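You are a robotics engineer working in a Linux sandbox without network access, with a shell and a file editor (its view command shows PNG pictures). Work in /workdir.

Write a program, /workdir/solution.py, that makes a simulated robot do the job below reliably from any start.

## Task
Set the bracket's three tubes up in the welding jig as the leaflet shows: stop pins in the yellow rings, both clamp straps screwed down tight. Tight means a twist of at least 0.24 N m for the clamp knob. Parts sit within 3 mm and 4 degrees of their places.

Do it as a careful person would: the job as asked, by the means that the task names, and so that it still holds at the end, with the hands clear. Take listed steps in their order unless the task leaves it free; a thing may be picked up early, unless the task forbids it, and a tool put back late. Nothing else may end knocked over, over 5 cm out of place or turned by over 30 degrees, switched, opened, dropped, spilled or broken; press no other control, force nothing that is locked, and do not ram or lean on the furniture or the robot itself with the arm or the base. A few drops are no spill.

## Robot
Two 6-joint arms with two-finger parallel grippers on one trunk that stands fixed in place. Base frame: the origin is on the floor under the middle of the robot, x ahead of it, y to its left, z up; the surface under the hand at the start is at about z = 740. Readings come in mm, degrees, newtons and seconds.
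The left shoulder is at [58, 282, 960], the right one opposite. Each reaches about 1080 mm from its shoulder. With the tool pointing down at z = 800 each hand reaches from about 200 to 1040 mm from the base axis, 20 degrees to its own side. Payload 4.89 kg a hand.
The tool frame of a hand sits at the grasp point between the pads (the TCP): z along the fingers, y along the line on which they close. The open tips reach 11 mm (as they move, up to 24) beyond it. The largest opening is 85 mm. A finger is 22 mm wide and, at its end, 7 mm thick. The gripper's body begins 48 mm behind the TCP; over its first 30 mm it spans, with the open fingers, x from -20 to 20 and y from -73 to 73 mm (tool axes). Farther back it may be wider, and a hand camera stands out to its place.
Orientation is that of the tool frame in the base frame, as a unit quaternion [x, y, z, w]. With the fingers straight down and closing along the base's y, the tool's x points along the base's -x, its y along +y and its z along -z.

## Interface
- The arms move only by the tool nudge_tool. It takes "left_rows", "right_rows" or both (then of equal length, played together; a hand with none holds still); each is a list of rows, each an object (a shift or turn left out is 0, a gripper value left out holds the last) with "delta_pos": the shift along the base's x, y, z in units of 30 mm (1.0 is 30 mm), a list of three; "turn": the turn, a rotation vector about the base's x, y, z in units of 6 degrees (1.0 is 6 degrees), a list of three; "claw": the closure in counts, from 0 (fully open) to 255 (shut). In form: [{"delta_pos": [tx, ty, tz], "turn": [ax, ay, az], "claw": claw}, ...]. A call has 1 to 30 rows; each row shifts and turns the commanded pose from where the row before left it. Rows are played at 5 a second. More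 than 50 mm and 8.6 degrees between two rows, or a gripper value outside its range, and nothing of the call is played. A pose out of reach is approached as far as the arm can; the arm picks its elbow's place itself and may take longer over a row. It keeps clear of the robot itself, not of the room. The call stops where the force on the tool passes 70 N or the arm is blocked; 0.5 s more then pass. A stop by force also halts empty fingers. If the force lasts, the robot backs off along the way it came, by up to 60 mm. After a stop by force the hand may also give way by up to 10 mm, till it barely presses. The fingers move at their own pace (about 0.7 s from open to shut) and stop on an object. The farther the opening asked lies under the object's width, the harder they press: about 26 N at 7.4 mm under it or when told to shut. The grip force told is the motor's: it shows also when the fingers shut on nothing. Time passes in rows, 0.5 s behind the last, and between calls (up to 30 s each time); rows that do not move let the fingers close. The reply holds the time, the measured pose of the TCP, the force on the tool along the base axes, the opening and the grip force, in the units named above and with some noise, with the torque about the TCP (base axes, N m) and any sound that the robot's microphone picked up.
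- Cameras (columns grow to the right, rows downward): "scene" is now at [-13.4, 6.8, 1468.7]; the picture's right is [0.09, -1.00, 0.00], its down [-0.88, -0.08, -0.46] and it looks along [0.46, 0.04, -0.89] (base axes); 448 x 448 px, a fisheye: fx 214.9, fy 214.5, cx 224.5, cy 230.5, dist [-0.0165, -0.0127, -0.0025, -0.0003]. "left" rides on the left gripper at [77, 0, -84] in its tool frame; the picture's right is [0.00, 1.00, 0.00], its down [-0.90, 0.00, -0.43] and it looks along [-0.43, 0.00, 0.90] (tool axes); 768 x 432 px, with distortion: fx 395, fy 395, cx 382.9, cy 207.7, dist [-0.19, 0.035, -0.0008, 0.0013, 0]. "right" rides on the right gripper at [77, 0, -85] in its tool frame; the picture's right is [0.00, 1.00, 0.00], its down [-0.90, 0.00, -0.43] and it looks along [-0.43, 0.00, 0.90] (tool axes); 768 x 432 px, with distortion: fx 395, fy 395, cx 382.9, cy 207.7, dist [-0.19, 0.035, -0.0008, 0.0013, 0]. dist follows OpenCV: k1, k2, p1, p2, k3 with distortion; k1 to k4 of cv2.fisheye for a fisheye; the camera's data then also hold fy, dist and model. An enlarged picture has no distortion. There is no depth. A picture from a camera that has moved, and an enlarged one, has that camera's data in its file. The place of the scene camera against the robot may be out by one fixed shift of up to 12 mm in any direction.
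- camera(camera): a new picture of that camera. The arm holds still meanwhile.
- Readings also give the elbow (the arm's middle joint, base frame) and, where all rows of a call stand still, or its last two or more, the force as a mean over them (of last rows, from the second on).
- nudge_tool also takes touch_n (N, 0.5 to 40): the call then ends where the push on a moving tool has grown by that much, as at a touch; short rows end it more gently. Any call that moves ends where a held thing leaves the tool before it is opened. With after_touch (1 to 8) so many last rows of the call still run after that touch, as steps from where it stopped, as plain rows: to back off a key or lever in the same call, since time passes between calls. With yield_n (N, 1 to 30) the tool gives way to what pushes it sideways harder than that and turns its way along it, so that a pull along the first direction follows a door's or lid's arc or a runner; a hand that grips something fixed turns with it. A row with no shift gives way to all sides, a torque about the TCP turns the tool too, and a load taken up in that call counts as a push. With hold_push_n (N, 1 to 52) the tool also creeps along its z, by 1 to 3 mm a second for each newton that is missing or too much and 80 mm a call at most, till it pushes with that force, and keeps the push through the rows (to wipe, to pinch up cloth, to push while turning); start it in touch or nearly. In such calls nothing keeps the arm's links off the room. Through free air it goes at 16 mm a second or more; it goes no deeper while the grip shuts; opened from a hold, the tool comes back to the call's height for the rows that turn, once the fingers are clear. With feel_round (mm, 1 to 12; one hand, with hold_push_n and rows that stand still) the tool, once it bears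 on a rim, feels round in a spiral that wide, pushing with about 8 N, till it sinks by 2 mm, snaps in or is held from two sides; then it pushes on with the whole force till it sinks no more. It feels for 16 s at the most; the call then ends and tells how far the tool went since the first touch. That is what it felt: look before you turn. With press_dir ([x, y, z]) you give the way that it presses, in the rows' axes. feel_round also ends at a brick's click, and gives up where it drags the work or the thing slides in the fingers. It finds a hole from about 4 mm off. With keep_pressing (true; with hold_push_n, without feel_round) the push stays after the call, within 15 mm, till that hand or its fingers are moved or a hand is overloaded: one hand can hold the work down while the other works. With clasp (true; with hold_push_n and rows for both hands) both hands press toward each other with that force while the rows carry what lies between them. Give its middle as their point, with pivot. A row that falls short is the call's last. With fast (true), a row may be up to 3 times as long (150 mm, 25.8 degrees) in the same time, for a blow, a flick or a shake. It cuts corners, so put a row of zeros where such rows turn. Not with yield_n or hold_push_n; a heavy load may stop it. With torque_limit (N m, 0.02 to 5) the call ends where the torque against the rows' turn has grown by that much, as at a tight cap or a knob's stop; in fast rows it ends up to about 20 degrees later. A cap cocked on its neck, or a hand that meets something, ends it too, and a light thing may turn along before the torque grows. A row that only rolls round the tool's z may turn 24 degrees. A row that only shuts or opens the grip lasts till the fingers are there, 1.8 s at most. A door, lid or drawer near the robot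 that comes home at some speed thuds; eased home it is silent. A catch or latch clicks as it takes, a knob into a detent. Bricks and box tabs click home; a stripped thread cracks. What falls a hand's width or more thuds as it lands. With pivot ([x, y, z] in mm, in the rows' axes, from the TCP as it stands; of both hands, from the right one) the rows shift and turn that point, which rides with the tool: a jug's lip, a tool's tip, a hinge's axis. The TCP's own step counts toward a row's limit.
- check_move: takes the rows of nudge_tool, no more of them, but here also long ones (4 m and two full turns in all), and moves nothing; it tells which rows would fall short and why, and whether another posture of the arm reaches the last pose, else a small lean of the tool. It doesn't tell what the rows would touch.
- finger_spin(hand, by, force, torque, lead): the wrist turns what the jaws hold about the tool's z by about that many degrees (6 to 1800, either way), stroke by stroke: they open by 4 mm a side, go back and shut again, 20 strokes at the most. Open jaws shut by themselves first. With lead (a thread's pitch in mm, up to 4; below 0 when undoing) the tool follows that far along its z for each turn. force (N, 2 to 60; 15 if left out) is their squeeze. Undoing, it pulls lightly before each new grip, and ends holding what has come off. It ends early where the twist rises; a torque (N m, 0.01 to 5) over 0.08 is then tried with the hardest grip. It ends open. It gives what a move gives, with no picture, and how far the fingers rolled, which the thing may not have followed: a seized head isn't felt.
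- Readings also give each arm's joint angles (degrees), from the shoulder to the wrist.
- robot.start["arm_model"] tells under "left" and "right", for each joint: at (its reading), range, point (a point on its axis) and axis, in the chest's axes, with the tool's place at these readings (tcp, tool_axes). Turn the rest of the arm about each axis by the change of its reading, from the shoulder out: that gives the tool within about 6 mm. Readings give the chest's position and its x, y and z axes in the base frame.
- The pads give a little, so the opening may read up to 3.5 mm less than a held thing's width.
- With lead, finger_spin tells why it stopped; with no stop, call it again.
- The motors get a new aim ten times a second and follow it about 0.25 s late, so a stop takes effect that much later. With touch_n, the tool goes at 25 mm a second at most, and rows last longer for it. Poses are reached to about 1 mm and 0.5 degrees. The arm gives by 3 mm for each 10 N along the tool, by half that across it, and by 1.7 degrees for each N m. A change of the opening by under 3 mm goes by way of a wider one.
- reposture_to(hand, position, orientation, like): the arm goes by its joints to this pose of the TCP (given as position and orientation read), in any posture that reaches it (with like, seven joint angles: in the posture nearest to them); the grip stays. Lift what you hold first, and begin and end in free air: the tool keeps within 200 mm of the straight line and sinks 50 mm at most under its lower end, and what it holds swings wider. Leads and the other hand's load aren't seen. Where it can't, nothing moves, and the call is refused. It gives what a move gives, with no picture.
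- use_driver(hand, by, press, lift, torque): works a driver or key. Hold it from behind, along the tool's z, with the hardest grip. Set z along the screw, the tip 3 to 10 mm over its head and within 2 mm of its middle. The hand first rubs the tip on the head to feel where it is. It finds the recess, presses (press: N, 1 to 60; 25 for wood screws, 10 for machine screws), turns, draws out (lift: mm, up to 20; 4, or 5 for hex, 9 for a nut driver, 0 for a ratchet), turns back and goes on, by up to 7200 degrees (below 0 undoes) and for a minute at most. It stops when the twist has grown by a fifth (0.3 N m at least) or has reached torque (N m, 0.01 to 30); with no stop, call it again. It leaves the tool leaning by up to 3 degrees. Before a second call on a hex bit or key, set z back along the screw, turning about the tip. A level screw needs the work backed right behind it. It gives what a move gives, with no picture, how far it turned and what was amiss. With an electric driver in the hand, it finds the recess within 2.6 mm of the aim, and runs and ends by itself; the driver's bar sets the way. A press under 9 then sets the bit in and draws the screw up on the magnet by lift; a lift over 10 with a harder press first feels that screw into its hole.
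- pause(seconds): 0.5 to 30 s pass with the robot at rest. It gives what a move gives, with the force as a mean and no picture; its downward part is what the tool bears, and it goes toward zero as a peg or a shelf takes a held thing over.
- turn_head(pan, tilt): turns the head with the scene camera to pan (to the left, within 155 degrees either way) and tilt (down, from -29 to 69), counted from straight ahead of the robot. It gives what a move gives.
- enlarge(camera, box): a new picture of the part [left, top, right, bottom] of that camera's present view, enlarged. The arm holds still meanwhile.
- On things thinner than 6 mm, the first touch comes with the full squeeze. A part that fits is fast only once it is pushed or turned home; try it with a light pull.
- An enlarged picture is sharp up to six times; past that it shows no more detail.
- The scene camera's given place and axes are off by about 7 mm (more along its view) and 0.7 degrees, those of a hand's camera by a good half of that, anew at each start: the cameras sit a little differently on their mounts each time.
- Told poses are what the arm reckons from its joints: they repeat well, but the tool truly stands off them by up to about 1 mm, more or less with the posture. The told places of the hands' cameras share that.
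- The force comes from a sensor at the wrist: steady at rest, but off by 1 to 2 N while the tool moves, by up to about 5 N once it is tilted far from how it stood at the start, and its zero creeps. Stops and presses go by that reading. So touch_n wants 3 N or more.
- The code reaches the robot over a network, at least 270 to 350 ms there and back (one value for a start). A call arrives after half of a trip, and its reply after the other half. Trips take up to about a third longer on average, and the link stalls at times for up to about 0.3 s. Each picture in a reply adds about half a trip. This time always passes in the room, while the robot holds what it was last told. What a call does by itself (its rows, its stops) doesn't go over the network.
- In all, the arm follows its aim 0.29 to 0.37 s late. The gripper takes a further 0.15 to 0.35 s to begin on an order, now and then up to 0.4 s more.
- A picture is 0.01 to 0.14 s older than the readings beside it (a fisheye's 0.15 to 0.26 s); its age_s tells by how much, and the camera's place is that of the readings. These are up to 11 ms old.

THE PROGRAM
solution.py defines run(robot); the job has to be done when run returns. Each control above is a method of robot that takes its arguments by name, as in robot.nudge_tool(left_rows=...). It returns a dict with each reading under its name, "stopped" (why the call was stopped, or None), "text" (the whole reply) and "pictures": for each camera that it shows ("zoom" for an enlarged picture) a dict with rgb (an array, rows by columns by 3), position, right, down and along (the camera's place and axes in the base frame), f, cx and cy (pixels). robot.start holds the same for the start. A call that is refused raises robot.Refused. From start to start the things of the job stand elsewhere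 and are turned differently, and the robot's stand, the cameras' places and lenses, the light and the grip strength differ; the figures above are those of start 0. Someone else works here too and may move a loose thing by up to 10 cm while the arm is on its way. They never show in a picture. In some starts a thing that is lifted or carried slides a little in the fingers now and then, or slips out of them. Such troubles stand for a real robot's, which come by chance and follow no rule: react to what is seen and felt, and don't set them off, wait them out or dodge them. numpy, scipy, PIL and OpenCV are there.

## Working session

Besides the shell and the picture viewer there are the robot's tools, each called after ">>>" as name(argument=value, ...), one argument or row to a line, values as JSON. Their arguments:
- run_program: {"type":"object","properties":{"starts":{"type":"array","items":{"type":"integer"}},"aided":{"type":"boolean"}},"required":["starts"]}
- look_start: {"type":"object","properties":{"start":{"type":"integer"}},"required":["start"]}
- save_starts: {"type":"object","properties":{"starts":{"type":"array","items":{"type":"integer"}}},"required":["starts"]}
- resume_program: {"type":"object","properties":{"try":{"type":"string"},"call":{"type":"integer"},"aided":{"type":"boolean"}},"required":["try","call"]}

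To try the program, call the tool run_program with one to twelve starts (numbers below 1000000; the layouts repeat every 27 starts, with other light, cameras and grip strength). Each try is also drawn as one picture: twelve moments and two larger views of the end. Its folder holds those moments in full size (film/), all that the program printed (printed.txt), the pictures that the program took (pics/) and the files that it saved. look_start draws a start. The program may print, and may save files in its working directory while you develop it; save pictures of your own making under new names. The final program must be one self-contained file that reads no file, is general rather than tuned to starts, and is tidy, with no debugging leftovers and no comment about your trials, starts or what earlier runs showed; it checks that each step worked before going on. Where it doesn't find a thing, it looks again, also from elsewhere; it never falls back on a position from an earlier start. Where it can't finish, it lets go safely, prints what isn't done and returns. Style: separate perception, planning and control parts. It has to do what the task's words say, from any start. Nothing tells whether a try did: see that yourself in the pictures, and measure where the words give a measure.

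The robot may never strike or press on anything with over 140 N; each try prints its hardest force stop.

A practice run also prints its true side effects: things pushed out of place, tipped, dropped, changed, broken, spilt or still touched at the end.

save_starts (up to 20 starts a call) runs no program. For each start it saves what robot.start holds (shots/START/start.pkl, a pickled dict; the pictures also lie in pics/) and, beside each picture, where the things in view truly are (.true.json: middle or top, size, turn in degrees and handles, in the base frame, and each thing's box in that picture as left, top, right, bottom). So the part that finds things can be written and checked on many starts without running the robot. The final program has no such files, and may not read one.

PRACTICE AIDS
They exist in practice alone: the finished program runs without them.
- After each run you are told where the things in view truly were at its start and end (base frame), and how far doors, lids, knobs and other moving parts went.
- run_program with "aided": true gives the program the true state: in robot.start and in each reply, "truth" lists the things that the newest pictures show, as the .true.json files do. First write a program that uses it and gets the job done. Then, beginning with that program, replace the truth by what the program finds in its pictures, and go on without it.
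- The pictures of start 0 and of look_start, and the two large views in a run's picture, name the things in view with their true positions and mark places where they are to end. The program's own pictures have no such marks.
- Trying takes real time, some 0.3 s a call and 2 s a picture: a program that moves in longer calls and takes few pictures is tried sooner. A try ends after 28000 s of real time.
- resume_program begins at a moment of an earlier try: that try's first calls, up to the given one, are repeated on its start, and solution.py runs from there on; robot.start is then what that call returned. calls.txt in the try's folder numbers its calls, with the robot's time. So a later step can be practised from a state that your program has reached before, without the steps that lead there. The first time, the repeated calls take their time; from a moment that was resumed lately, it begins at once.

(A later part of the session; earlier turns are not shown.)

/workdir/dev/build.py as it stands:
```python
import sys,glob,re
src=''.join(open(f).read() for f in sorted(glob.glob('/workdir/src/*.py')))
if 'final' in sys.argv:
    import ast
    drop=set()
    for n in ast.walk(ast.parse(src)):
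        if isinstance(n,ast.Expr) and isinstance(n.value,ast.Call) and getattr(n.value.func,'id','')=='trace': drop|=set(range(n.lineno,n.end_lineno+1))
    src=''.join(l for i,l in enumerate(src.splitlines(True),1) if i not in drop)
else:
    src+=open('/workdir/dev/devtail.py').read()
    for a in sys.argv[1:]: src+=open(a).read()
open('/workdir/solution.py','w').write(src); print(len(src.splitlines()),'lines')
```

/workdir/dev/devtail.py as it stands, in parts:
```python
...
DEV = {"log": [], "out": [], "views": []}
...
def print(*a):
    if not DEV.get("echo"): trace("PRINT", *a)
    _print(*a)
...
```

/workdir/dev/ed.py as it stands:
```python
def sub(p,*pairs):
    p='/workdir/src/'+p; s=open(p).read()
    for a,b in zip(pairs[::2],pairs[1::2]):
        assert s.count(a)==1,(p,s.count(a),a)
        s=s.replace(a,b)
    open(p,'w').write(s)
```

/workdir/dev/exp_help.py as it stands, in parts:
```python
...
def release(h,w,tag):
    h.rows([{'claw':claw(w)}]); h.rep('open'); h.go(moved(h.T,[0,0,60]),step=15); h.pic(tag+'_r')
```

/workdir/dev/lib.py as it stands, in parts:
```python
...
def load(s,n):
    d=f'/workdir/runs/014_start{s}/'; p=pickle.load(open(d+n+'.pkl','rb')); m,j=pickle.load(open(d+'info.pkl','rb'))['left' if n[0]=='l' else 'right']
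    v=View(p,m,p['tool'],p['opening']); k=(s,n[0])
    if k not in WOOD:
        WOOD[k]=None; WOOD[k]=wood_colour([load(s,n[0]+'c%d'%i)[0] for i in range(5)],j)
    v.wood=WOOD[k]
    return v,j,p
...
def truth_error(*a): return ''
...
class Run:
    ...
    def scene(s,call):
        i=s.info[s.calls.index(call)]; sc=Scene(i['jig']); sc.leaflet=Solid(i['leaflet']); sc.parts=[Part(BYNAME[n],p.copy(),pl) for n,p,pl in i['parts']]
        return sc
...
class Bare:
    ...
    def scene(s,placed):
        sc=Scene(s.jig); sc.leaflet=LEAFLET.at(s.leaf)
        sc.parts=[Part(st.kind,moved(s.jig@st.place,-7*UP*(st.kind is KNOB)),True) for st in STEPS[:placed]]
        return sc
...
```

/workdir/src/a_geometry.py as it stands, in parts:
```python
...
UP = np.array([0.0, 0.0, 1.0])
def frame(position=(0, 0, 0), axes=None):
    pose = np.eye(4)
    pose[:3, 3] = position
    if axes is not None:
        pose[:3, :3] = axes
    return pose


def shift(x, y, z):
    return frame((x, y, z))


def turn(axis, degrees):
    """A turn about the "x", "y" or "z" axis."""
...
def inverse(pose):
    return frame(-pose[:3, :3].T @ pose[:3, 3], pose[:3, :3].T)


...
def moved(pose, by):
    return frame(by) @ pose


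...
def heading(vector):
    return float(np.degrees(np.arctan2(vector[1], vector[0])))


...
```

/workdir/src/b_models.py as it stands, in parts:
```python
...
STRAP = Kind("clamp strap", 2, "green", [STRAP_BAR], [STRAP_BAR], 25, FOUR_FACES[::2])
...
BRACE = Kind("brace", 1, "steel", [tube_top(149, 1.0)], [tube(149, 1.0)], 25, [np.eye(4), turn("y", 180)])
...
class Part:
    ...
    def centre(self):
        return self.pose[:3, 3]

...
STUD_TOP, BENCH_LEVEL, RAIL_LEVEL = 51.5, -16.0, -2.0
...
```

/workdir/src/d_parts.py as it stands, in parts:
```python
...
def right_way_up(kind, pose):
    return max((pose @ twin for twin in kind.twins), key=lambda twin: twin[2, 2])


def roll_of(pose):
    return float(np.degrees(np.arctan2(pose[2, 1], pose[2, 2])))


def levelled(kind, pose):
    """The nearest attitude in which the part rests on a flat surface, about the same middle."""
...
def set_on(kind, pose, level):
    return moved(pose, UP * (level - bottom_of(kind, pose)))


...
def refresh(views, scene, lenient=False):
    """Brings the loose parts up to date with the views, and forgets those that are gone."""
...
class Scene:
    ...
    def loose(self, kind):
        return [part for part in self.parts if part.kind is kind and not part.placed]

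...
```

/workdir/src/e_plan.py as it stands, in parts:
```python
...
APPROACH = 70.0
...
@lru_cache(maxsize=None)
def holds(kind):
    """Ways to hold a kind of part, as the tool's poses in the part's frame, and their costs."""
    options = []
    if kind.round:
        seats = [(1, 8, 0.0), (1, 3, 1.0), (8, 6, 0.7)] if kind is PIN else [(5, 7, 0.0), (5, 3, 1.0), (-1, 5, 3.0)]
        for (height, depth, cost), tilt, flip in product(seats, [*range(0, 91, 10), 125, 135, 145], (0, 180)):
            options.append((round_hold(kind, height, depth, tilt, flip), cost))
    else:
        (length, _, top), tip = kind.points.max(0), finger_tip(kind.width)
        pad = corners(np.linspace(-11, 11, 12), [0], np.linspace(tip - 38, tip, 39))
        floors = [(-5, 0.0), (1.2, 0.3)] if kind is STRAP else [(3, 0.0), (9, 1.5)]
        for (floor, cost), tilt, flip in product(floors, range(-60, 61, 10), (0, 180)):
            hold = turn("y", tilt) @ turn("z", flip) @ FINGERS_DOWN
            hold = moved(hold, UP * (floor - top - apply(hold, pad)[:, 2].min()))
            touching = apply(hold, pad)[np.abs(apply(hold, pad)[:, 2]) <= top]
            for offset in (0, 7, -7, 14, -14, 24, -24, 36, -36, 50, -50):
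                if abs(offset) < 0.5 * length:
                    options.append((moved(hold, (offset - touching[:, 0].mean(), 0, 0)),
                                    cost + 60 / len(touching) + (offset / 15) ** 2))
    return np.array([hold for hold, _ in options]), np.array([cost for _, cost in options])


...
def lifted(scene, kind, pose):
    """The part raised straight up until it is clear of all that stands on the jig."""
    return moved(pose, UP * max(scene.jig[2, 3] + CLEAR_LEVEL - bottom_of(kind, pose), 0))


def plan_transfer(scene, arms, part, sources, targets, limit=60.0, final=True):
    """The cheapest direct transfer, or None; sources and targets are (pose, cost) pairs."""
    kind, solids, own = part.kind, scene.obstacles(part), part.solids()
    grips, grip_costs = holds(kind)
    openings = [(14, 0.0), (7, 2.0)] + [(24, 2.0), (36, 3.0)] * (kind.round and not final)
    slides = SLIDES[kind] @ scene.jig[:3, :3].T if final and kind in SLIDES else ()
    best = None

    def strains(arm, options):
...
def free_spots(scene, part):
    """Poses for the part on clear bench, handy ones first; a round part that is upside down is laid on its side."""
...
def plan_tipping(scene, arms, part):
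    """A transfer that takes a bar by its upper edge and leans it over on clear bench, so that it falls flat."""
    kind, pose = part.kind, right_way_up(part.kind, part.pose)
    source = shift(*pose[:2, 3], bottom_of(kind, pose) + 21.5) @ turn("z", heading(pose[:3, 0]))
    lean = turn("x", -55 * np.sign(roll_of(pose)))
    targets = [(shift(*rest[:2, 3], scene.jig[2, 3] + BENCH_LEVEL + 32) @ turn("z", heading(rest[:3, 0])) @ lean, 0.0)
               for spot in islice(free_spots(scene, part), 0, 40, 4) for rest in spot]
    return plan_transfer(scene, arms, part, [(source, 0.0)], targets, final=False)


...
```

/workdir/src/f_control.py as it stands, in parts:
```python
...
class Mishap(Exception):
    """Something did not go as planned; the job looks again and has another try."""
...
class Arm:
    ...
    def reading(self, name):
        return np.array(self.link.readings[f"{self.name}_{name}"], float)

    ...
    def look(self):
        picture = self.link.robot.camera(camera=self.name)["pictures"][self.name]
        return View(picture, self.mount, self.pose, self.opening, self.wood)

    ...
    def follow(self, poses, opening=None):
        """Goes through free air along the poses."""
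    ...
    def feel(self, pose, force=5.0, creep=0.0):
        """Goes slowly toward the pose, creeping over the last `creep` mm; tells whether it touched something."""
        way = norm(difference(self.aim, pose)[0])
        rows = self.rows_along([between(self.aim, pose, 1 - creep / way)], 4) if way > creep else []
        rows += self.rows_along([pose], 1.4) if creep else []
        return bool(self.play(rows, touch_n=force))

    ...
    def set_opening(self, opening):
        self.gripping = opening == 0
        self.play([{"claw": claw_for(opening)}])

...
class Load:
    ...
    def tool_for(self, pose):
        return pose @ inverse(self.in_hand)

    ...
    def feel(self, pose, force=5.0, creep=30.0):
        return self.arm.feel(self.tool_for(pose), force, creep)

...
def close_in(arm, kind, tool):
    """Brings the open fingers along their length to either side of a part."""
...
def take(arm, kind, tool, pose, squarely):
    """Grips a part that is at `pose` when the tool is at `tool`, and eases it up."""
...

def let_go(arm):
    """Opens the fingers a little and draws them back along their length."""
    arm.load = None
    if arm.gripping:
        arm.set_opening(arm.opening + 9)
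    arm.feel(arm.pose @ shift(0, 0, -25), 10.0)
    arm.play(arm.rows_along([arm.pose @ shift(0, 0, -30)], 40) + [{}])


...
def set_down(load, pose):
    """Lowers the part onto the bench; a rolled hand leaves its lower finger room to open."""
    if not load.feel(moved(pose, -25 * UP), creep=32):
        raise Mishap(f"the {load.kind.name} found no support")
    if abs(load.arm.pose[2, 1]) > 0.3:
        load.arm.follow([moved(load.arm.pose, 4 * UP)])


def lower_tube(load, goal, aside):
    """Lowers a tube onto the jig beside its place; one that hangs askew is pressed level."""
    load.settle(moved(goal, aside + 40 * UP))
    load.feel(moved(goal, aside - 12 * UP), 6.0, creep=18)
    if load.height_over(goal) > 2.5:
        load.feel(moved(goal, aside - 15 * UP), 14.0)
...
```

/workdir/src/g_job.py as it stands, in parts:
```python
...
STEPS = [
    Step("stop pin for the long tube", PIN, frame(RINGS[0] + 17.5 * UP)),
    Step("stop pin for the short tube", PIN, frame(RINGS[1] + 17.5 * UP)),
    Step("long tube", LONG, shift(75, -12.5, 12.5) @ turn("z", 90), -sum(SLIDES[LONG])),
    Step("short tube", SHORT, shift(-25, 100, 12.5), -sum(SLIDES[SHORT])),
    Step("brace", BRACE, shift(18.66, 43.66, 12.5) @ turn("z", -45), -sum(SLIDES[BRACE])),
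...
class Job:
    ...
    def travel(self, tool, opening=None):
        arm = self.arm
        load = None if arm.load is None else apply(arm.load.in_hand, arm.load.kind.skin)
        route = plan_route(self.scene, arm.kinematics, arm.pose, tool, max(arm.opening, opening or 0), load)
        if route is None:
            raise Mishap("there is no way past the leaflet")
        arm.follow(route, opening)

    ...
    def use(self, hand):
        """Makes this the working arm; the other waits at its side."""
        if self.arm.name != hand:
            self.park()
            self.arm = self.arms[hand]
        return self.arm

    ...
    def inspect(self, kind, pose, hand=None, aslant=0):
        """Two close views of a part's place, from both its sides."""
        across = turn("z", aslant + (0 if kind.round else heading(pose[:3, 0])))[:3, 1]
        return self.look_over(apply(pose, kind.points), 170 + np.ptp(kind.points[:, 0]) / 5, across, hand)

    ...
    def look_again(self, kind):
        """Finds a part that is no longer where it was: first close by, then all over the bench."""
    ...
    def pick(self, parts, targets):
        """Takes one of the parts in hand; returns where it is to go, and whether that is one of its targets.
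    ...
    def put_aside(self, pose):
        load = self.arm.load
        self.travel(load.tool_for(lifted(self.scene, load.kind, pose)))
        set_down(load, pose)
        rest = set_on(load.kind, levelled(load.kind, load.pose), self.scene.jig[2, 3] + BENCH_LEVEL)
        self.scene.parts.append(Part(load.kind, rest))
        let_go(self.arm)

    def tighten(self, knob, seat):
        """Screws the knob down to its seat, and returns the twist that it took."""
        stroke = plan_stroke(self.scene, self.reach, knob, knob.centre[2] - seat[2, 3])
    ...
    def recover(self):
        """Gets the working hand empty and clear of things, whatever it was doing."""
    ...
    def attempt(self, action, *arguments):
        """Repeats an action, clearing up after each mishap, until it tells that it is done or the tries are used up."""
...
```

```bash
cd /workdir && cat dev/probe.py; grep -n "PRINT" runs/043_start35/trace.txt | cut -c1-120;  grep -n "PRINT" runs/043_start39/trace.txt | cut -c1-120
```

```text
# ---- probe: at which felt twist does each finished knob begin to turn on?
import pickle
class Wrapped:
    def __init__(s, robot):
        s.r, s.Refused = robot, robot.Refused
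        s.start = {**pickle.load(open("/workdir/shots/0/start.pkl", "rb")), **robot.start}
    def __getattr__(s, name): return getattr(s.r, name)
def run(robot):
    job = Job(Wrapped(robot))
    job.arm = min(job.arms.values(), key=lambda a: abs(a.pose[1, 3]))
    def truth(hand): return robot.camera(camera=hand)["truth"]
    seen = truth("scene") + truth(job.arm.name)
    long = next(t for t in seen if t["name"] == "long leg tube")["centre"]
    jig = shift(813.2 + 50 * round((long[0] - 888) / 50), 50 * round((long[1] + 12.5) / 50) - 0.2, 756)
    job.scene = Scene(jig)
    job.scene.leaflet = LEAFLET.at(jig @ shift(190, 0, BENCH_LEVEL))
    job.scene.parts = [Part(s.kind, moved(jig @ s.place, -7 * UP * (s.kind is KNOB)), True) for s in STEPS]
    for knob in job.scene.parts[-2:]:
        low = knob.pose; knob.pose = moved(low, 7 * UP); stroke = plan_stroke(job.scene, job.reach, knob); knob.pose = low
        arm = job.use(stroke.hand)
        hold = turn("z", (stroke.first + stroke.last) / 2) @ stroke.hold
        job.travel(frame(knob.centre) @ hold @ shift(0, 0, -APPROACH), KNOB.width + 11)
        def yaw(): return min((t for t in truth(arm.name) if t["name"] == "clamp knob"), key=lambda t: norm(np.array(t["centre"]) - knob.centre))["yaw"]
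        first = yaw()
        close_in(arm, KNOB, frame(knob.centre) @ hold)
        screw = Screwing(arm, stroke, knob.centre); rows = []
        for _ in range(24):
            screw.advance(3); rows.append((round(screw.twist, 2), wrapped(first - yaw())))
            if rows[-1][1] >= 5: break
        print(arm.name, "(felt twist, knob's true turn):", " ".join(f"({a:.2f},{b:.0f})" for a, b in rows))
        let_go(arm)
5:[47] PRINT cannot upset brace
6:[66] PRINT upset brace [692.9 579.3 786. ] [ 0.2 -0.9  0.5] seen [(array([689.9, 592.7, 752.6]), array([0., 0., 1.]), 
7:[84] PRINT upset brace [692.9 579.3 811.2] [ 0.2 -0.8  0.5] seen [(array([689.7, 616.5, 752.6]), array([ 0.3, -0.9,  0
8:[84] PRINT on its side [0. 0. 1.]
9:[106] PRINT upset stop pin [ 693.6 -290.7  753.6] [-1.  0.  0.] seen [(array([ 695. , -290.9,  752.5]), array([-1.,  0
10:[125] PRINT upset stop pin [ 693.6 -230.7  753.6] [-1.  -0.1  0. ] seen [(array([ 695.3, -291.1,  752.6]), array([-1.
11:[145] PRINT upset stop pin [ 693.7 -350.7  753.6] [ 1.  -0.2  0. ] seen [(array([ 695.1, -290.8,  752.6]), array([-1.
84:[566] PRINT Not done: brace, stop pin for the brace, strap on the long tube, strap on the short tube, knob on the lon
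5:[46] PRINT cannot upset brace
6:[66] PRINT upset brace [943.8 459.2 786.2] [-0.   0.9  0.5] seen [(array([947.1, 433.3, 752.8]), array([ 0., -0.,  1.]
8:[76] PRINT staging: the brace slipped out of the fingers
9:[84] PRINT on its side [-0. -0.  1.]
10:[107] PRINT upset stop pin [ 943.2 -380.8  753.8] [-1.   0.2  0. ] seen [(array([ 944.1, -379.5,  752.8]), array([-1.
11:[126] PRINT upset stop pin [643.5  99.5 753.8] [-0.8 -0.6  0. ] seen [(array([645.1,  97.1, 752.8]), array([-0.8, -0.
12:[146] PRINT upset stop pin [ 703.2 -290.6  753.8] [-1.  0.  0.] seen [(array([ 704. , -291.6,  752.7]), array([-1., -
81:[521] PRINT Trouble: the brace slipped out of the fingers.
88:[565] PRINT Not done: brace, stop pin for the brace, strap on the long tube, strap on the short tube, knob on the lon
```

```bash
cd /workdir && python - <<'EOF'
exec(open('dev/ed.py').read())
sub('f_control.py', '''def let_go(arm):
    """Opens the fingers a little and draws them back along their length."""
    arm.load = None
    if arm.gripping:
        arm.set_opening(arm.opening + 9)
    arm.feel(''', '''def release(arm):
    arm.load = None
    if arm.gripping:
        arm.set_opening(arm.opening + 9)


def let_go(arm):
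    """Opens the fingers a little and draws them back along their length."""
    release(arm)
    arm.feel(''',
'''    """Lowers the part onto the bench; a rolled hand leaves its lower finger room to open."""
    if not load.feel(moved(pose, -25 * UP), creep=32):
        raise Mishap(f"the {load.kind.name} found no support")
    if abs(load.arm.pose[2, 1]) > 0.3:
        load.arm.follow([moved(load.arm.pose, 4 * UP)])
''', '''    if not load.feel(moved(pose, -25 * UP), creep=32):
        raise Mishap(f"the {load.kind.name} found no support")


def pull_over(arm):
    """Releases a bar that stands on one edge, and draws back level so that the upper finger lays it flat."""
    to_upper_finger = arm.pose[:3, 1] * np.sign(arm.pose[2, 1])
    arm.follow([moved(arm.pose, 4 * UP)])
    release(arm)
    arm.feel(moved(arm.pose, to_upper_finger * [-35, -35, 1]), 10.0)
''')
sub('g_job.py', '''        self.scene.parts.append(Part(load.kind, rest))
        let_go(self.arm)
''', '''        self.scene.parts.append(Part(load.kind, rest))
        if not load.kind.round and abs(self.arm.pose[2, 1]) > 0.3:
            pull_over(self.arm)
        let_go(self.arm)
''')
EOF
cat > dev/exp9.py <<'EOF'


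# ---- experiment: bars are tipped onto their sides and back
def state(job, kind):
    for p in job.scene.loose(kind): refresh(job.inspect(kind, p.pose), job.scene)
    job.look_again(kind)
    return [(p.centre.round(), p.pose[:3, 1].round(2), truth_error(kind, p.pose)) for p in job.scene.loose(kind)]
def _run(job):
    job.attempt(job.get_bearings); scene = job.scene
    for kind, sign in [(BRACE, 1), (BRACE, -1), (BRACE, 1), (BRACE, -1), (BRACE, 1), (BRACE, 1)]:
        try:
            part = scene.loose(kind)[0]; refresh(job.inspect(kind, part.pose), scene); part = scene.loose(kind)[0]
            if abs(part.pose[2, 1]) < 0.7:
                pose = right_way_up(kind, part.pose); source = moved(pose, 9 * UP)
                targets = [(shift(*rest[:2, 3], scene.jig[2, 3] + BENCH_LEVEL + 32) @ turn("z", heading(rest[:3, 0])) @ turn("x", 58 * sign), 0.0) for spot in islice(free_spots(scene, part), 0, 40, 4) for rest in spot]
                plan = plan_transfer(scene, job.reach, part, [(source, 0.0)], targets, final=False)
                arm, tool = job.use(plan.hand), plan.source @ plan.hold
                job.travel(tool @ shift(0, 0, -APPROACH), plan.opening); close_in(arm, kind, tool); scene.parts.remove(part)
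                take(arm, kind, tool, pose, True); job.put_aside(plan.target @ inverse(plan.source) @ pose)
            print("staged", sign, state(job, kind))
            if abs(scene.loose(kind)[0].pose[2, 1]) > 0.7:
                target, final = job.pick(scene.loose(kind), lambda part: STEPS[4].targets(scene.jig)); job.put_aside(target)
                print("   tipped", state(job, kind))
        except (Mishap, IndexError, AttributeError) as m:
            print("trouble", repr(m)); job.recover(); job.look_again(kind)
    for part in [p for p in scene.loose(STRAP) if abs(roll_of(right_way_up(STRAP, p.pose))) > 22]:
        try:
            target, final = job.pick([part], lambda part: STEPS[6].targets(scene.jig)); job.put_aside(target); print("strap", final, state(job, STRAP))
        except Mishap as m: print("trouble", m); job.recover()
Job.run = _run
EOF
python dev/build.py dev/exp9.py
```

```text
2224 lines
```

>>> run_program(
  starts=[31,37,51],
  aided=true,
)

```text
start 31: the program ran to its end; ended at 531 s after 182 calls; force stops 0; side effects: none; picture: runs/044_start31/film.png
truly, at the start (base frame, mm): long leg tube middle [744.0, 211.0, 752.0], turned 173.0 degrees; short leg tube middle [788.0, 328.0, 752.0], turned 167.0 degrees; mitred brace middle [659.0, -8.0, 752.0], turned -78.0 degrees; stop pin middle [849.0, -263.0, 764.0], turned -13.0 degrees; stop pin middle [634.0, -157.0, 764.0], turned 117.0 degrees; stop pin middle [932.0, -497.0, 764.0], turned -120.0 degrees; clamp strap middle [753.0, -291.0, 758.0], turned 1.0 degrees; clamp strap middle [697.0, -374.0, 751.0], turned -20.0 degrees; clamp knob middle [694.0, -223.0, 752.0], turned -84.0 degrees; clamp knob middle [809.0, -468.0, 752.0], turned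 69.0 degrees
truly, at the end (base frame, mm): long leg tube middle [744.0, 211.0, 752.0], turned 173.0 degrees; short leg tube middle [788.0, 328.0, 752.0], turned 167.0 degrees; mitred brace middle [805.0, -511.0, 752.0], turned -32.0 degrees; stop pin middle [849.0, -263.0, 764.0], turned -13.0 degrees; stop pin middle [634.0, -157.0, 764.0], turned 117.0 degrees; clamp strap middle [753.0, -291.0, 758.0], turned 1.0 degrees; clamp strap middle [659.0, -461.0, 744.0], turned -30.0 degrees; clamp knob middle [694.0, -223.0, 752.0], turned -84.0 degrees; clamp knob middle [809.0, -468.0, 752.0], turned 69.0 degrees
staged 1 [(array([ 807., -510.,  752.]), array([0.5, 0.8, 0. ]), 'TRUE-this [-0.9 -0.1  0.8] yaw -0 tilt 0')]
staged -1 [(array([ 737., -550.,  752.]), array([-0.2,  1. ,  0. ]), 'TRUE-this [-0.  -0.   0.8] yaw -0 tilt 0')]
staged 1 [(array([ 805., -512.,  752.]), array([0.5, 0.8, 0. ]), 'TRUE-this [-0.5 -0.2  0.8] yaw -0 tilt 0')]
staged -1 [(array([ 737., -550.,  752.]), array([-0.2,  1. ,  0. ]), 'TRUE-this [0.4 0.1 0.8] yaw -0 tilt 0')]
staged 1 [(array([ 804., -512.,  752.]), array([0.5, 0.8, 0. ]), 'TRUE-this [-1.  -0.   0.8] yaw -0 tilt 0')]
staged 1 [(array([ 805., -512.,  752.]), array([0.5, 0.8, 0. ]), 'TRUE-this [-0.1  0.6  0.8] yaw 0 tilt 0')]
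trouble the clamp strap has been moved

start 37: the program ran to its end; ended at 456 s after 168 calls; force stops 0; side effects: none; picture: runs/044_start37/film.png
truly, at the start (base frame, mm): long leg tube middle [835.0, 158.0, 752.0], turned 171.0 degrees; short leg tube middle [918.0, 375.0, 752.0], turned -36.0 degrees; mitred brace middle [836.0, 234.0, 752.0], turned -5.0 degrees; stop pin middle [873.0, -386.0, 764.0], turned 70.0 degrees; stop pin middle [737.0, -445.0, 764.0], turned -154.0 degrees; stop pin middle [672.0, -284.0, 764.0], turned 161.0 degrees; clamp strap middle [758.0, -285.0, 758.0], turned 0.0 degrees; clamp strap middle [762.0, -378.0, 752.0], turned 0.0 degrees; clamp knob middle [654.0, -486.0, 752.0], turned -116.0 degrees; clamp knob middle [767.0, -237.0, 752.0], turned 171.0 degrees
truly, at the end (base frame, mm): long leg tube middle [835.0, 158.0, 752.0], turned 171.0 degrees; short leg tube middle [918.0, 375.0, 752.0], turned -36.0 degrees; mitred brace middle [711.0, 298.0, 752.0], turned -26.0 degrees; stop pin middle [873.0, -386.0, 764.0], turned 70.0 degrees; stop pin middle [737.0, -445.0, 764.0], turned -154.0 degrees; stop pin middle [672.0, -284.0, 764.0], turned 161.0 degrees; clamp strap middle [758.0, -285.0, 758.0], turned 0.0 degrees; clamp strap middle [762.0, -378.0, 752.0], turned 0.0 degrees; clamp knob middle [654.0, -486.0, 752.0], turned -116.0 degrees; clamp knob middle [767.0, -237.0, 752.0], turned 171.0 degrees
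staged 1 [(array([733., 423., 752.]), array([0.1, 1. , 0. ]), 'TRUE-this [ 1.5 -0.6  0.8] yaw -0 tilt 0')]
staged -1 [(array([685., 387., 752.]), array([-0.7,  0.8,  0. ]), 'TRUE-this [ 1.2 -0.8  0.8] yaw 0 tilt 0')]
staged 1 [(array([794., 395., 752.]), array([0.1, 1. , 0. ]), 'TRUE-this [ 0.3 -1.2  0.8] yaw 0 tilt 0')]
staged -1 [(array([716., 417., 752.]), array([-0.7,  0.8,  0. ]), 'TRUE-this [ 1.2 -0.8  0.8] yaw 1 tilt 0')]
trouble Mishap('the brace slipped out of the fingers')
staged 1 [(array([694., 493., 752.]), array([-0., -0.,  1.]), 'TRUE-this [ 0.7 -0.4  0.8] yaw -0 tilt 90')]
   tipped [(array([710., 299., 752.]), array([0., 0., 1.]), 'TRUE-this [ 0.9 -0.9  0.8] yaw 0 tilt 90')]

start 51: the program ran to its end; ended at 477 s after 163 calls; force stops 0; side effects: none; picture: runs/044_start51/film.png
truly, at the start (base frame, mm): long leg tube middle [885.0, 184.0, 752.0], turned 179.0 degrees; short leg tube middle [810.0, 342.0, 752.0], turned -13.0 degrees; mitred brace middle [764.0, 261.0, 752.0], turned 13.0 degrees; stop pin middle [724.0, -270.0, 764.0], turned -7.0 degrees; stop pin middle [807.0, -427.0, 764.0], turned 122.0 degrees; stop pin middle [986.0, -227.0, 764.0], turned -118.0 degrees; clamp strap middle [808.0, -289.0, 758.0], turned -2.0 degrees; clamp strap middle [743.0, -377.0, 751.0], turned -6.0 degrees; clamp knob middle [747.0, -463.0, 752.0], turned 98.0 degrees; clamp knob middle [1115.0, -299.0, 752.0], turned -40.0 degrees
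truly, at the end (base frame, mm): long leg tube middle [885.0, 184.0, 752.0], turned 179.0 degrees; short leg tube middle [810.0, 342.0, 752.0], turned -13.0 degrees; mitred brace middle [1000.0, 226.0, 752.0], turned -167.0 degrees; stop pin middle [724.0, -270.0, 764.0], turned -7.0 degrees; stop pin middle [807.0, -427.0, 764.0], turned 122.0 degrees; clamp strap middle [808.0, -289.0, 758.0], turned -2.0 degrees; clamp strap middle [742.0, -386.0, 744.0], turned -6.0 degrees; clamp knob middle [747.0, -463.0, 752.0], turned 98.0 degrees
trouble Mishap('the fingers met something on their way to the brace')
trouble IndexError('list index out of range')
staged 1 [(array([766., 302., 752.]), array([0.5, 0.9, 0. ]), 'TRUE-this [ 0.2 -1.7  0.2] yaw -0 tilt 0')]
staged -1 [(array([1000.,  320.,  752.]), array([-0.2,  1. ,  0. ]), 'TRUE-this [ 0.8 -1.4  0.2] yaw 0 tilt 0')]
staged 1 [(array([762., 407., 752.]), array([ 0.2, -1. , -0. ]), 'TRUE-this [ 0.2 -0.6  0.2] yaw 0 tilt 0')]
staged 1 [(array([1000.,  226.,  752.]), array([ 0.2, -1. , -0. ]), 'TRUE-this [0.1 0.1 0.2] yaw -0 tilt 0')]
trouble the fingers shut to 0 mm, which is not the clamp strap
```

```bash
cd /workdir && cat > dev/exp10.py <<'EOF'


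# ---- experiment: what happens at the release
def peek(arm, label):
    arm.look(); t = [t for t in DEV["truth"] if "brace" in t["name"]]
    print("  ", label, arm.pose[:3, 3], round(arm.opening, 1), arm.reading("wrist_force"), [(x["centre"], x["tilt"], x["foot_top_z"]) for x in t])
def _run(job):
    job.attempt(job.get_bearings); scene = job.scene; kind = BRACE
    for sign, lean, up, rise in [(1, 58, 9, 4), (1, 58, 15, 0), (-1, 58, 15, 0)]:
        try:
            part = scene.loose(kind)[0]; refresh(job.inspect(kind, part.pose), scene); part = scene.loose(kind)[0]
            pose = right_way_up(kind, part.pose); source = moved(frame(pose[:3, 3]) @ turn("z", heading(pose[:3, 0])), up * UP)
            targets = [(shift(*rest[:2, 3], scene.jig[2, 3] + BENCH_LEVEL + 32) @ turn("z", heading(rest[:3, 0])) @ turn("x", lean * sign), 0.0) for spot in islice(free_spots(scene, part), 0, 40, 4) for rest in spot]
            plan = plan_transfer(scene, job.reach, part, [(source, 0.0)], targets, final=False)
            arm, tool = job.use(plan.hand), plan.source @ plan.hold
            job.travel(tool @ shift(0, 0, -APPROACH), plan.opening); close_in(arm, kind, tool); scene.parts.remove(part)
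            take(arm, kind, tool, pose, True); target = plan.target @ inverse(plan.source) @ pose; load = arm.load
            print(sign, lean, up, rise)
            job.travel(load.tool_for(lifted(scene, kind, target))); peek(arm, "over")
            set_down(load, target); peek(arm, "down"); print("   model", load.pose[:3, 3], "y", arm.pose[:3, 1].round(2))
            scene.parts.append(Part(kind, set_on(kind, levelled(kind, load.pose), 740)))
            y = arm.pose[:3, 1] * np.sign(arm.pose[2, 1])
            if rise: arm.follow([moved(arm.pose, rise * UP)]); peek(arm, "raised")
            release(arm); peek(arm, "released")
            for k in range(4): arm.feel(moved(arm.pose, y * [-9, -9, 0.25]), 10.0); peek(arm, "back")
            let_go(arm); peek(arm, "gone")
            refresh(job.inspect(kind, scene.loose(kind)[0].pose), scene); job.look_again(kind)
        except (Mishap, IndexError, AttributeError) as m:
            print("trouble", repr(m)); job.recover(); job.look_again(kind)
Job.run = _run
EOF
python dev/build.py dev/exp10.py; cat runs/044_start31/trace.txt | tail -8 | cut -c1-250; cat runs/044_start51/trace.txt | tail -8 | cut -c1-250
```

```text
2224 lines
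[85] PRINT staged -1 [(array([ 737., -550.,  752.]), array([-0.2,  1. ,  0. ]), 'TRUE-this [-0.  -0.   0.8] yaw -0 tilt 0')]
[107] PRINT staged 1 [(array([ 805., -512.,  752.]), array([0.5, 0.8, 0. ]), 'TRUE-this [-0.5 -0.2  0.8] yaw -0 tilt 0')]
[128] PRINT staged -1 [(array([ 737., -550.,  752.]), array([-0.2,  1. ,  0. ]), 'TRUE-this [0.4 0.1 0.8] yaw -0 tilt 0')]
[150] PRINT staged 1 [(array([ 804., -512.,  752.]), array([0.5, 0.8, 0. ]), 'TRUE-this [-1.  -0.   0.8] yaw -0 tilt 0')]
[171] PRINT staged 1 [(array([ 805., -512.,  752.]), array([0.5, 0.8, 0. ]), 'TRUE-this [-0.1  0.6  0.8] yaw 0 tilt 0')]
[177] pick clamp strap [ 697.2 -374.6  750. ] 36 right False 7.8 tilt 10 corr [0.7 0.4 0. ] 0.99 TRUE-this [-0.8  0.2  0.5] yaw 0 tilt 36
[180] close False 0.0 [22.5 95.8 25.9 90.6] [0. 0. 0.]
[180] PRINT trouble the clamp strap has been moved
[53] PRINT trouble IndexError('list index out of range')
[79] PRINT staged 1 [(array([766., 302., 752.]), array([0.5, 0.9, 0. ]), 'TRUE-this [ 0.2 -1.7  0.2] yaw -0 tilt 0')]
[101] PRINT staged -1 [(array([1000.,  320.,  752.]), array([-0.2,  1. ,  0. ]), 'TRUE-this [ 0.8 -1.4  0.2] yaw 0 tilt 0')]
[126] PRINT staged 1 [(array([762., 407., 752.]), array([ 0.2, -1. , -0. ]), 'TRUE-this [ 0.2 -0.6  0.2] yaw 0 tilt 0')]
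[148] PRINT staged 1 [(array([1000.,  226.,  752.]), array([ 0.2, -1. , -0. ]), 'TRUE-this [0.1 0.1 0.2] yaw -0 tilt 0')]
[156] pick clamp strap [ 742.3 -377.6  751.3] 39 right False 7.0 tilt 0 corr [-0.1  0.1 -0.3] 1.0 TRUE-this [0.8 0.5 0. ] yaw 0 tilt 39
[159] close True 1.0 [22.5 88.  25.5 83.3] [ 0.3  0.  -0.1]
[160] PRINT trouble the fingers shut to 0 mm, which is not the clamp strap
```

>>> run_program(
  starts=[30],
  aided=true,
)

```text
start 30: the program ran to its end; ended at 288 s after 122 calls; force stops 0; side effects: none; picture: runs/045_start30/film.png
truly, at the start (base frame, mm): long leg tube middle [741.0, 256.0, 752.0], turned -14.0 degrees; short leg tube middle [864.0, 423.0, 752.0], turned 6.0 degrees; mitred brace middle [710.0, 351.0, 752.0], turned 4.0 degrees; stop pin middle [850.0, -339.0, 764.0], turned -75.0 degrees; stop pin middle [1054.0, -368.0, 764.0], turned 134.0 degrees; stop pin middle [676.0, -192.0, 764.0], turned -95.0 degrees; clamp strap middle [767.0, -191.0, 744.0], turned -4.0 degrees; clamp strap middle [757.0, -295.0, 758.0], turned -7.0 degrees; clamp knob middle [761.0, -439.0, 752.0], turned 70.0 degrees; clamp knob middle [621.0, -114.0, 752.0], turned -9.0 degrees
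truly, at the end (base frame, mm): long leg tube middle [741.0, 256.0, 752.0], turned -14.0 degrees; short leg tube middle [864.0, 423.0, 752.0], turned 6.0 degrees; mitred brace middle [651.0, 488.0, 752.0], turned 82.0 degrees; stop pin middle [850.0, -339.0, 764.0], turned -75.0 degrees; stop pin middle [1054.0, -368.0, 764.0], turned 134.0 degrees; stop pin middle [676.0, -192.0, 764.0], turned -95.0 degrees; clamp strap middle [767.0, -191.0, 744.0], turned -4.0 degrees; clamp strap middle [757.0, -295.0, 758.0], turned -7.0 degrees; clamp knob middle [761.0, -439.0, 752.0], turned 70.0 degrees; clamp knob middle [621.0, -114.0, 752.0], turned -9.0 degrees
1 58 9 4
   over [682.8 441.8 861.7] 24.8 [ 1.4  0.3 -1.2] [([668.0, 454.0, 850.0], 58, [832.0, 867.0])]
   down [683.4 442.  769.8] 24.8 [0.9 0.  0.8] [([669.0, 455.0, 758.0], 58, [740.0, 775.0])]
   model [668.  455.  757.2] y [-0.4  0.4  0.8]
   raised [683.2 442.  773.5] 24.8 [ 1.6  0.2 -2.1] [([669.0, 455.0, 761.0], 58, [744.0, 779.0])]
   released [683.2 442.  773.5] 33.6 [ 1.6  0.4 -0.3] [([657.0, 465.0, 752.0], 0, [740.0, 765.0])]
   back [686.4 438.6 773.6] 33.6 [ 1.   0.2 -0.1] [([657.0, 465.0, 752.0], 0, [740.0, 765.0])]
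   back [690.2 435.2 773.3] 33.6 [ 1.   0.6 -0.2] [([657.0, 465.0, 752.0], 0, [740.0, 765.0])]
   back [693.7 431.9 773.8] 33.6 [0.9 0.4 0. ] [([657.0, 465.0, 752.0], 0, [740.0, 765.0])]
   back [697.  428.3 773.8] 33.6 [ 1.4  0.2 -0.3] [([657.0, 465.0, 752.0], 0, [740.0, 765.0])]
   gone [732.8 395.5 803.3] 33.6 [ 1.1  0.4 -0.3] [([657.0, 465.0, 752.0], 0, [740.0, 765.0])]
1 58 15 0
   over [655.  480.7 864.8] 24.8 [ 3.  -0.5 -1.2] [([631.0, 479.0, 850.0], 58, [832.0, 867.0])]
   down [655.7 480.8 772.3] 24.8 [ 2.1 -1.   1.3] [([632.0, 479.0, 757.0], 58, [740.0, 774.0])]
   model [631.1 479.  757. ] y [-0.5 -0.   0.8]
   released [655.3 480.8 772.8] 33.2 [ 2.  -0.4  2.4] [([634.0, 479.0, 757.0], 65, [740.0, 773.0])]
   back [659.2 480.7 773. ] 33.2 [ 1.8 -0.2  1.1] [([636.0, 479.0, 756.0], 69, [740.0, 772.0])]
   back [663.2 480.5 773. ] 33.6 [ 2.3 -0.6  0.2] [([633.0, 479.0, 752.0], 90, [740.0, 765.0])]
   back [667.3 480.4 773.3] 33.6 [ 2.5 -0.4 -0.2] [([633.0, 479.0, 752.0], 90, [740.0, 765.0])]
   back [671.6 480.3 773.5] 33.6 [ 2.4 -0.5  0. ] [([633.0, 479.0, 752.0], 90, [740.0, 765.0])]
   gone [716.4 481.4 802.5] 33.6 [ 2.6 -0.3 -0.4] [([633.0, 479.0, 752.0], 90, [740.0, 765.0])]
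-1 58 15 0
trouble Mishap('the brace slipped out of the fingers')
```

```bash
cd /workdir && tail -5 runs/045_start30/trace.txt | cut -c1-200; python - <<'EOF'
import pickle,numpy as np
from scipy.spatial.transform import Rotation
np.set_printoptions(suppress=True,precision=2,linewidth=220)
st,log=pickle.load(open('runs/045_start30/log.pkl','rb'))
for i in range(104,len(log)):
    n,kw,o=log[i]
    tr=[(t['centre'],t['yaw'],t['tilt'],t['foot_top_z']) for t in o.get('truth') or [] if 'brace' in t['name']] if n=='camera' else ''
    if 'left_position' not in o: print(i+1,n,tr); continue
    R=Rotation.from_quat(o['left_orientation']).as_matrix()
    print(i+1,len(kw.get('left_rows',[])),{k:v for k,v in kw.items() if 'rows' not in k},o['left_position'],'z',R[:,2],'y',R[:,1],o['left_wrist_force'],o['left_gripper_width'],(o['stopped'] or '')[:60])
EOF
```

```text
[98] PRINT    back [671.6 480.3 773.5] 33.6 [ 2.4 -0.5  0. ] [([633.0, 479.0, 752.0], 90, [740.0, 765.0])]
[101] PRINT    gone [716.4 481.4 802.5] 33.6 [ 2.6 -0.3 -0.4] [([633.0, 479.0, 752.0], 90, [740.0, 765.0])]
[114] PRINT -1 58 15 0
[115] STOP stopped in row 12 (left hand): the held thing left the tool; the commanded pose is now the measured one
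[115] PRINT trouble Mishap('the brace slipped out of the fingers')
105 camera [([633.0, 479.0, 752.0], 94.0, 90, [740.0, 765.0])]
106 2 {} [638.3, 505.3, 857.7] z [ 0.14 -0.13 -0.98] y [-0.47  0.86 -0.18] [0.3, 0.0, 0.5] 85.2 
107 camera [([633.0, 479.0, 752.0], 94.0, 90, [740.0, 765.0])]
108 21 {} [628.4, 505.3, 857.4] z [-0.14 -0.14 -0.98] y [-0.46 -0.87  0.19] [1.4, -0.5, 0.0] 85.2 
109 camera [([633.0, 479.0, 752.0], 94.0, 90, [740.0, 765.0])]
110 12 {} [631.8, 486.2, 850.1] z [-0.  0. -1.] y [-1.   -0.07  0.  ] [0.5, 0.3, 0.4] 39.2 
111 2 {} [633.0, 487.0, 851.1] z [ 0.01  0.   -1.  ] y [-1.   -0.06 -0.01] [0.9, -0.2, -0.1] 39.2 
112 18 {'touch_n': 4.0} [633.1, 486.6, 781.8] z [ 0.01  0.   -1.  ] y [-1.   -0.06 -0.01] [0.3, 0.1, 0.5] 39.2 
113 1 {} [633.0, 486.6, 781.9] z [ 0.01  0.   -1.  ] y [-1.   -0.06 -0.01] [0.1, 0.4, 0.4] 25.2 
114 5 {'touch_n': 15.0} [634.0, 486.7, 797.5] z [ 0.01  0.   -1.  ] y [-1.   -0.06 -0.01] [0.4, -0.1, -2.0] 25.2 
115 26 {} [709.1, 478.7, 894.4] z [-0.16  0.28 -0.95] y [-0.9   0.36  0.25] [1.0, -0.4, 0.4] 0.0 stopped in row 12 (left hand): the held thing left the tool;
116 1 {} [709.0, 480.1, 894.6] z [-0.16  0.28 -0.95] y [-0.9   0.36  0.25] [0.5, 0.2, -0.3] 10.0 
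117 7 {'touch_n': 10.0} [712.8, 474.5, 918.0] z [-0.16  0.27 -0.95] y [-0.9   0.35  0.25] [0.9, 0.3, -0.5] 10.0 
118 2 {} [717.7, 467.8, 946.0] z [-0.16  0.27 -0.95] y [-0.91  0.34  0.25] [0.3, 0.1, -0.5] 10.0 
119 11 {} [734.7, 380.7, 1012.1] z [-0.21  0.36 -0.91] y [-0.02  0.93  0.37] [0.3, 0.5, -0.2] 85.2 
120 camera [([651.0, 488.0, 752.0], 82.0, 90, [740.0, 765.0])]
121 16 {} [735.3, 582.2, 1014.1] z [-0.21 -0.36 -0.91] y [ 0.02  0.93 -0.37] [1.5, -0.9, 0.2] 85.2 
122 camera [([651.0, 488.0, 752.0], 82.0, 90, [740.0, 765.0])]
```

```bash
cd /workdir && python - <<'EOF'
exec(open('dev/ed.py').read())
sub('f_control.py', '''def release(arm):
    arm.load = None
    if arm.gripping:
        arm.set_opening(arm.opening + 9)


def let_go(arm):
    """Opens the fingers a little and draws them back along their length."""
    release(arm)
    arm.feel(''', '''def let_go(arm):
    """Opens the fingers a little and draws them back along their length."""
    arm.load = None
    if arm.gripping:
        arm.set_opening(arm.opening + 9)
    arm.feel(''',
'''    if not load.feel(moved(pose, -25 * UP), creep=32):
        raise Mishap(f"the {load.kind.name} found no support")


def pull_over(arm):
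    """Releases a bar that stands on one edge, and draws back level so that the upper finger lays it flat."""
    to_upper_finger = arm.pose[:3, 1] * np.sign(arm.pose[2, 1])
    arm.follow([moved(arm.pose, 4 * UP)])
    release(arm)
    arm.feel(moved(arm.pose, to_upper_finger * [-35, -35, 1]), 10.0)
''', '''    """Lowers the part onto the bench; with a leaning strap, the lower finger then needs room to open."""
    if not load.feel(moved(pose, -25 * UP), creep=32):
        raise Mishap(f"the {load.kind.name} found no support")
    if load.kind is STRAP and abs(load.arm.pose[2, 1]) > 0.3:
        load.arm.follow([moved(load.arm.pose, 4 * UP)])
''')
sub('g_job.py', '''        if not load.kind.round and abs(self.arm.pose[2, 1]) > 0.3:
            pull_over(self.arm)
''', '')
sub('e_plan.py', 'def holds(kind):', 'def holds(kind, shallow):',
 'product(floors, range(-60, 61, 10), (0, 180))', 'product(floors[shallow:], range(-60, 61, 10), (0, 180))',
 'limit=60.0, final=True):', 'limit=60.0, final=True, shallow=False):',
 'holds(kind)\n', 'holds(kind, shallow)\n',
 '''    """A transfer that takes a bar by its upper edge and leans it over on clear bench, so that it falls flat."""
''', '''    """A transfer that takes a bar by its upper edge and leans it over on clear bench, so that it falls flat.

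    A tube has to stand on the bench while the lower finger opens, so it is held by the very fingertips.
    """
''',
 'targets, final=False)\n\n\ndef plan_move', 'targets, final=False, shallow=kind is not STRAP)\n\n\ndef plan_move',
 'lean = turn("x", -55 * np.sign(roll_of(pose)))', 'lean = turn("x", -57 * np.sign(roll_of(pose)))')
s=open('dev/exp9.py').read()
s=s.replace('targets, final=False)','targets, final=False, shallow=True)').replace('(BRACE, 1), (BRACE, 1)]','(BRACE, 1), (BRACE, -1)]').replace('58 * sign','57 * sign')
open('dev/exp9.py','w').write(s)
EOF
grep -n "holds(" src/*.py dev/*.py | head; python dev/build.py dev/exp9.py
```

```text
src/e_plan.py:69:def holds(kind, shallow):
src/e_plan.py:120:    grips, grip_costs = holds(kind, shallow)
2216 lines
```

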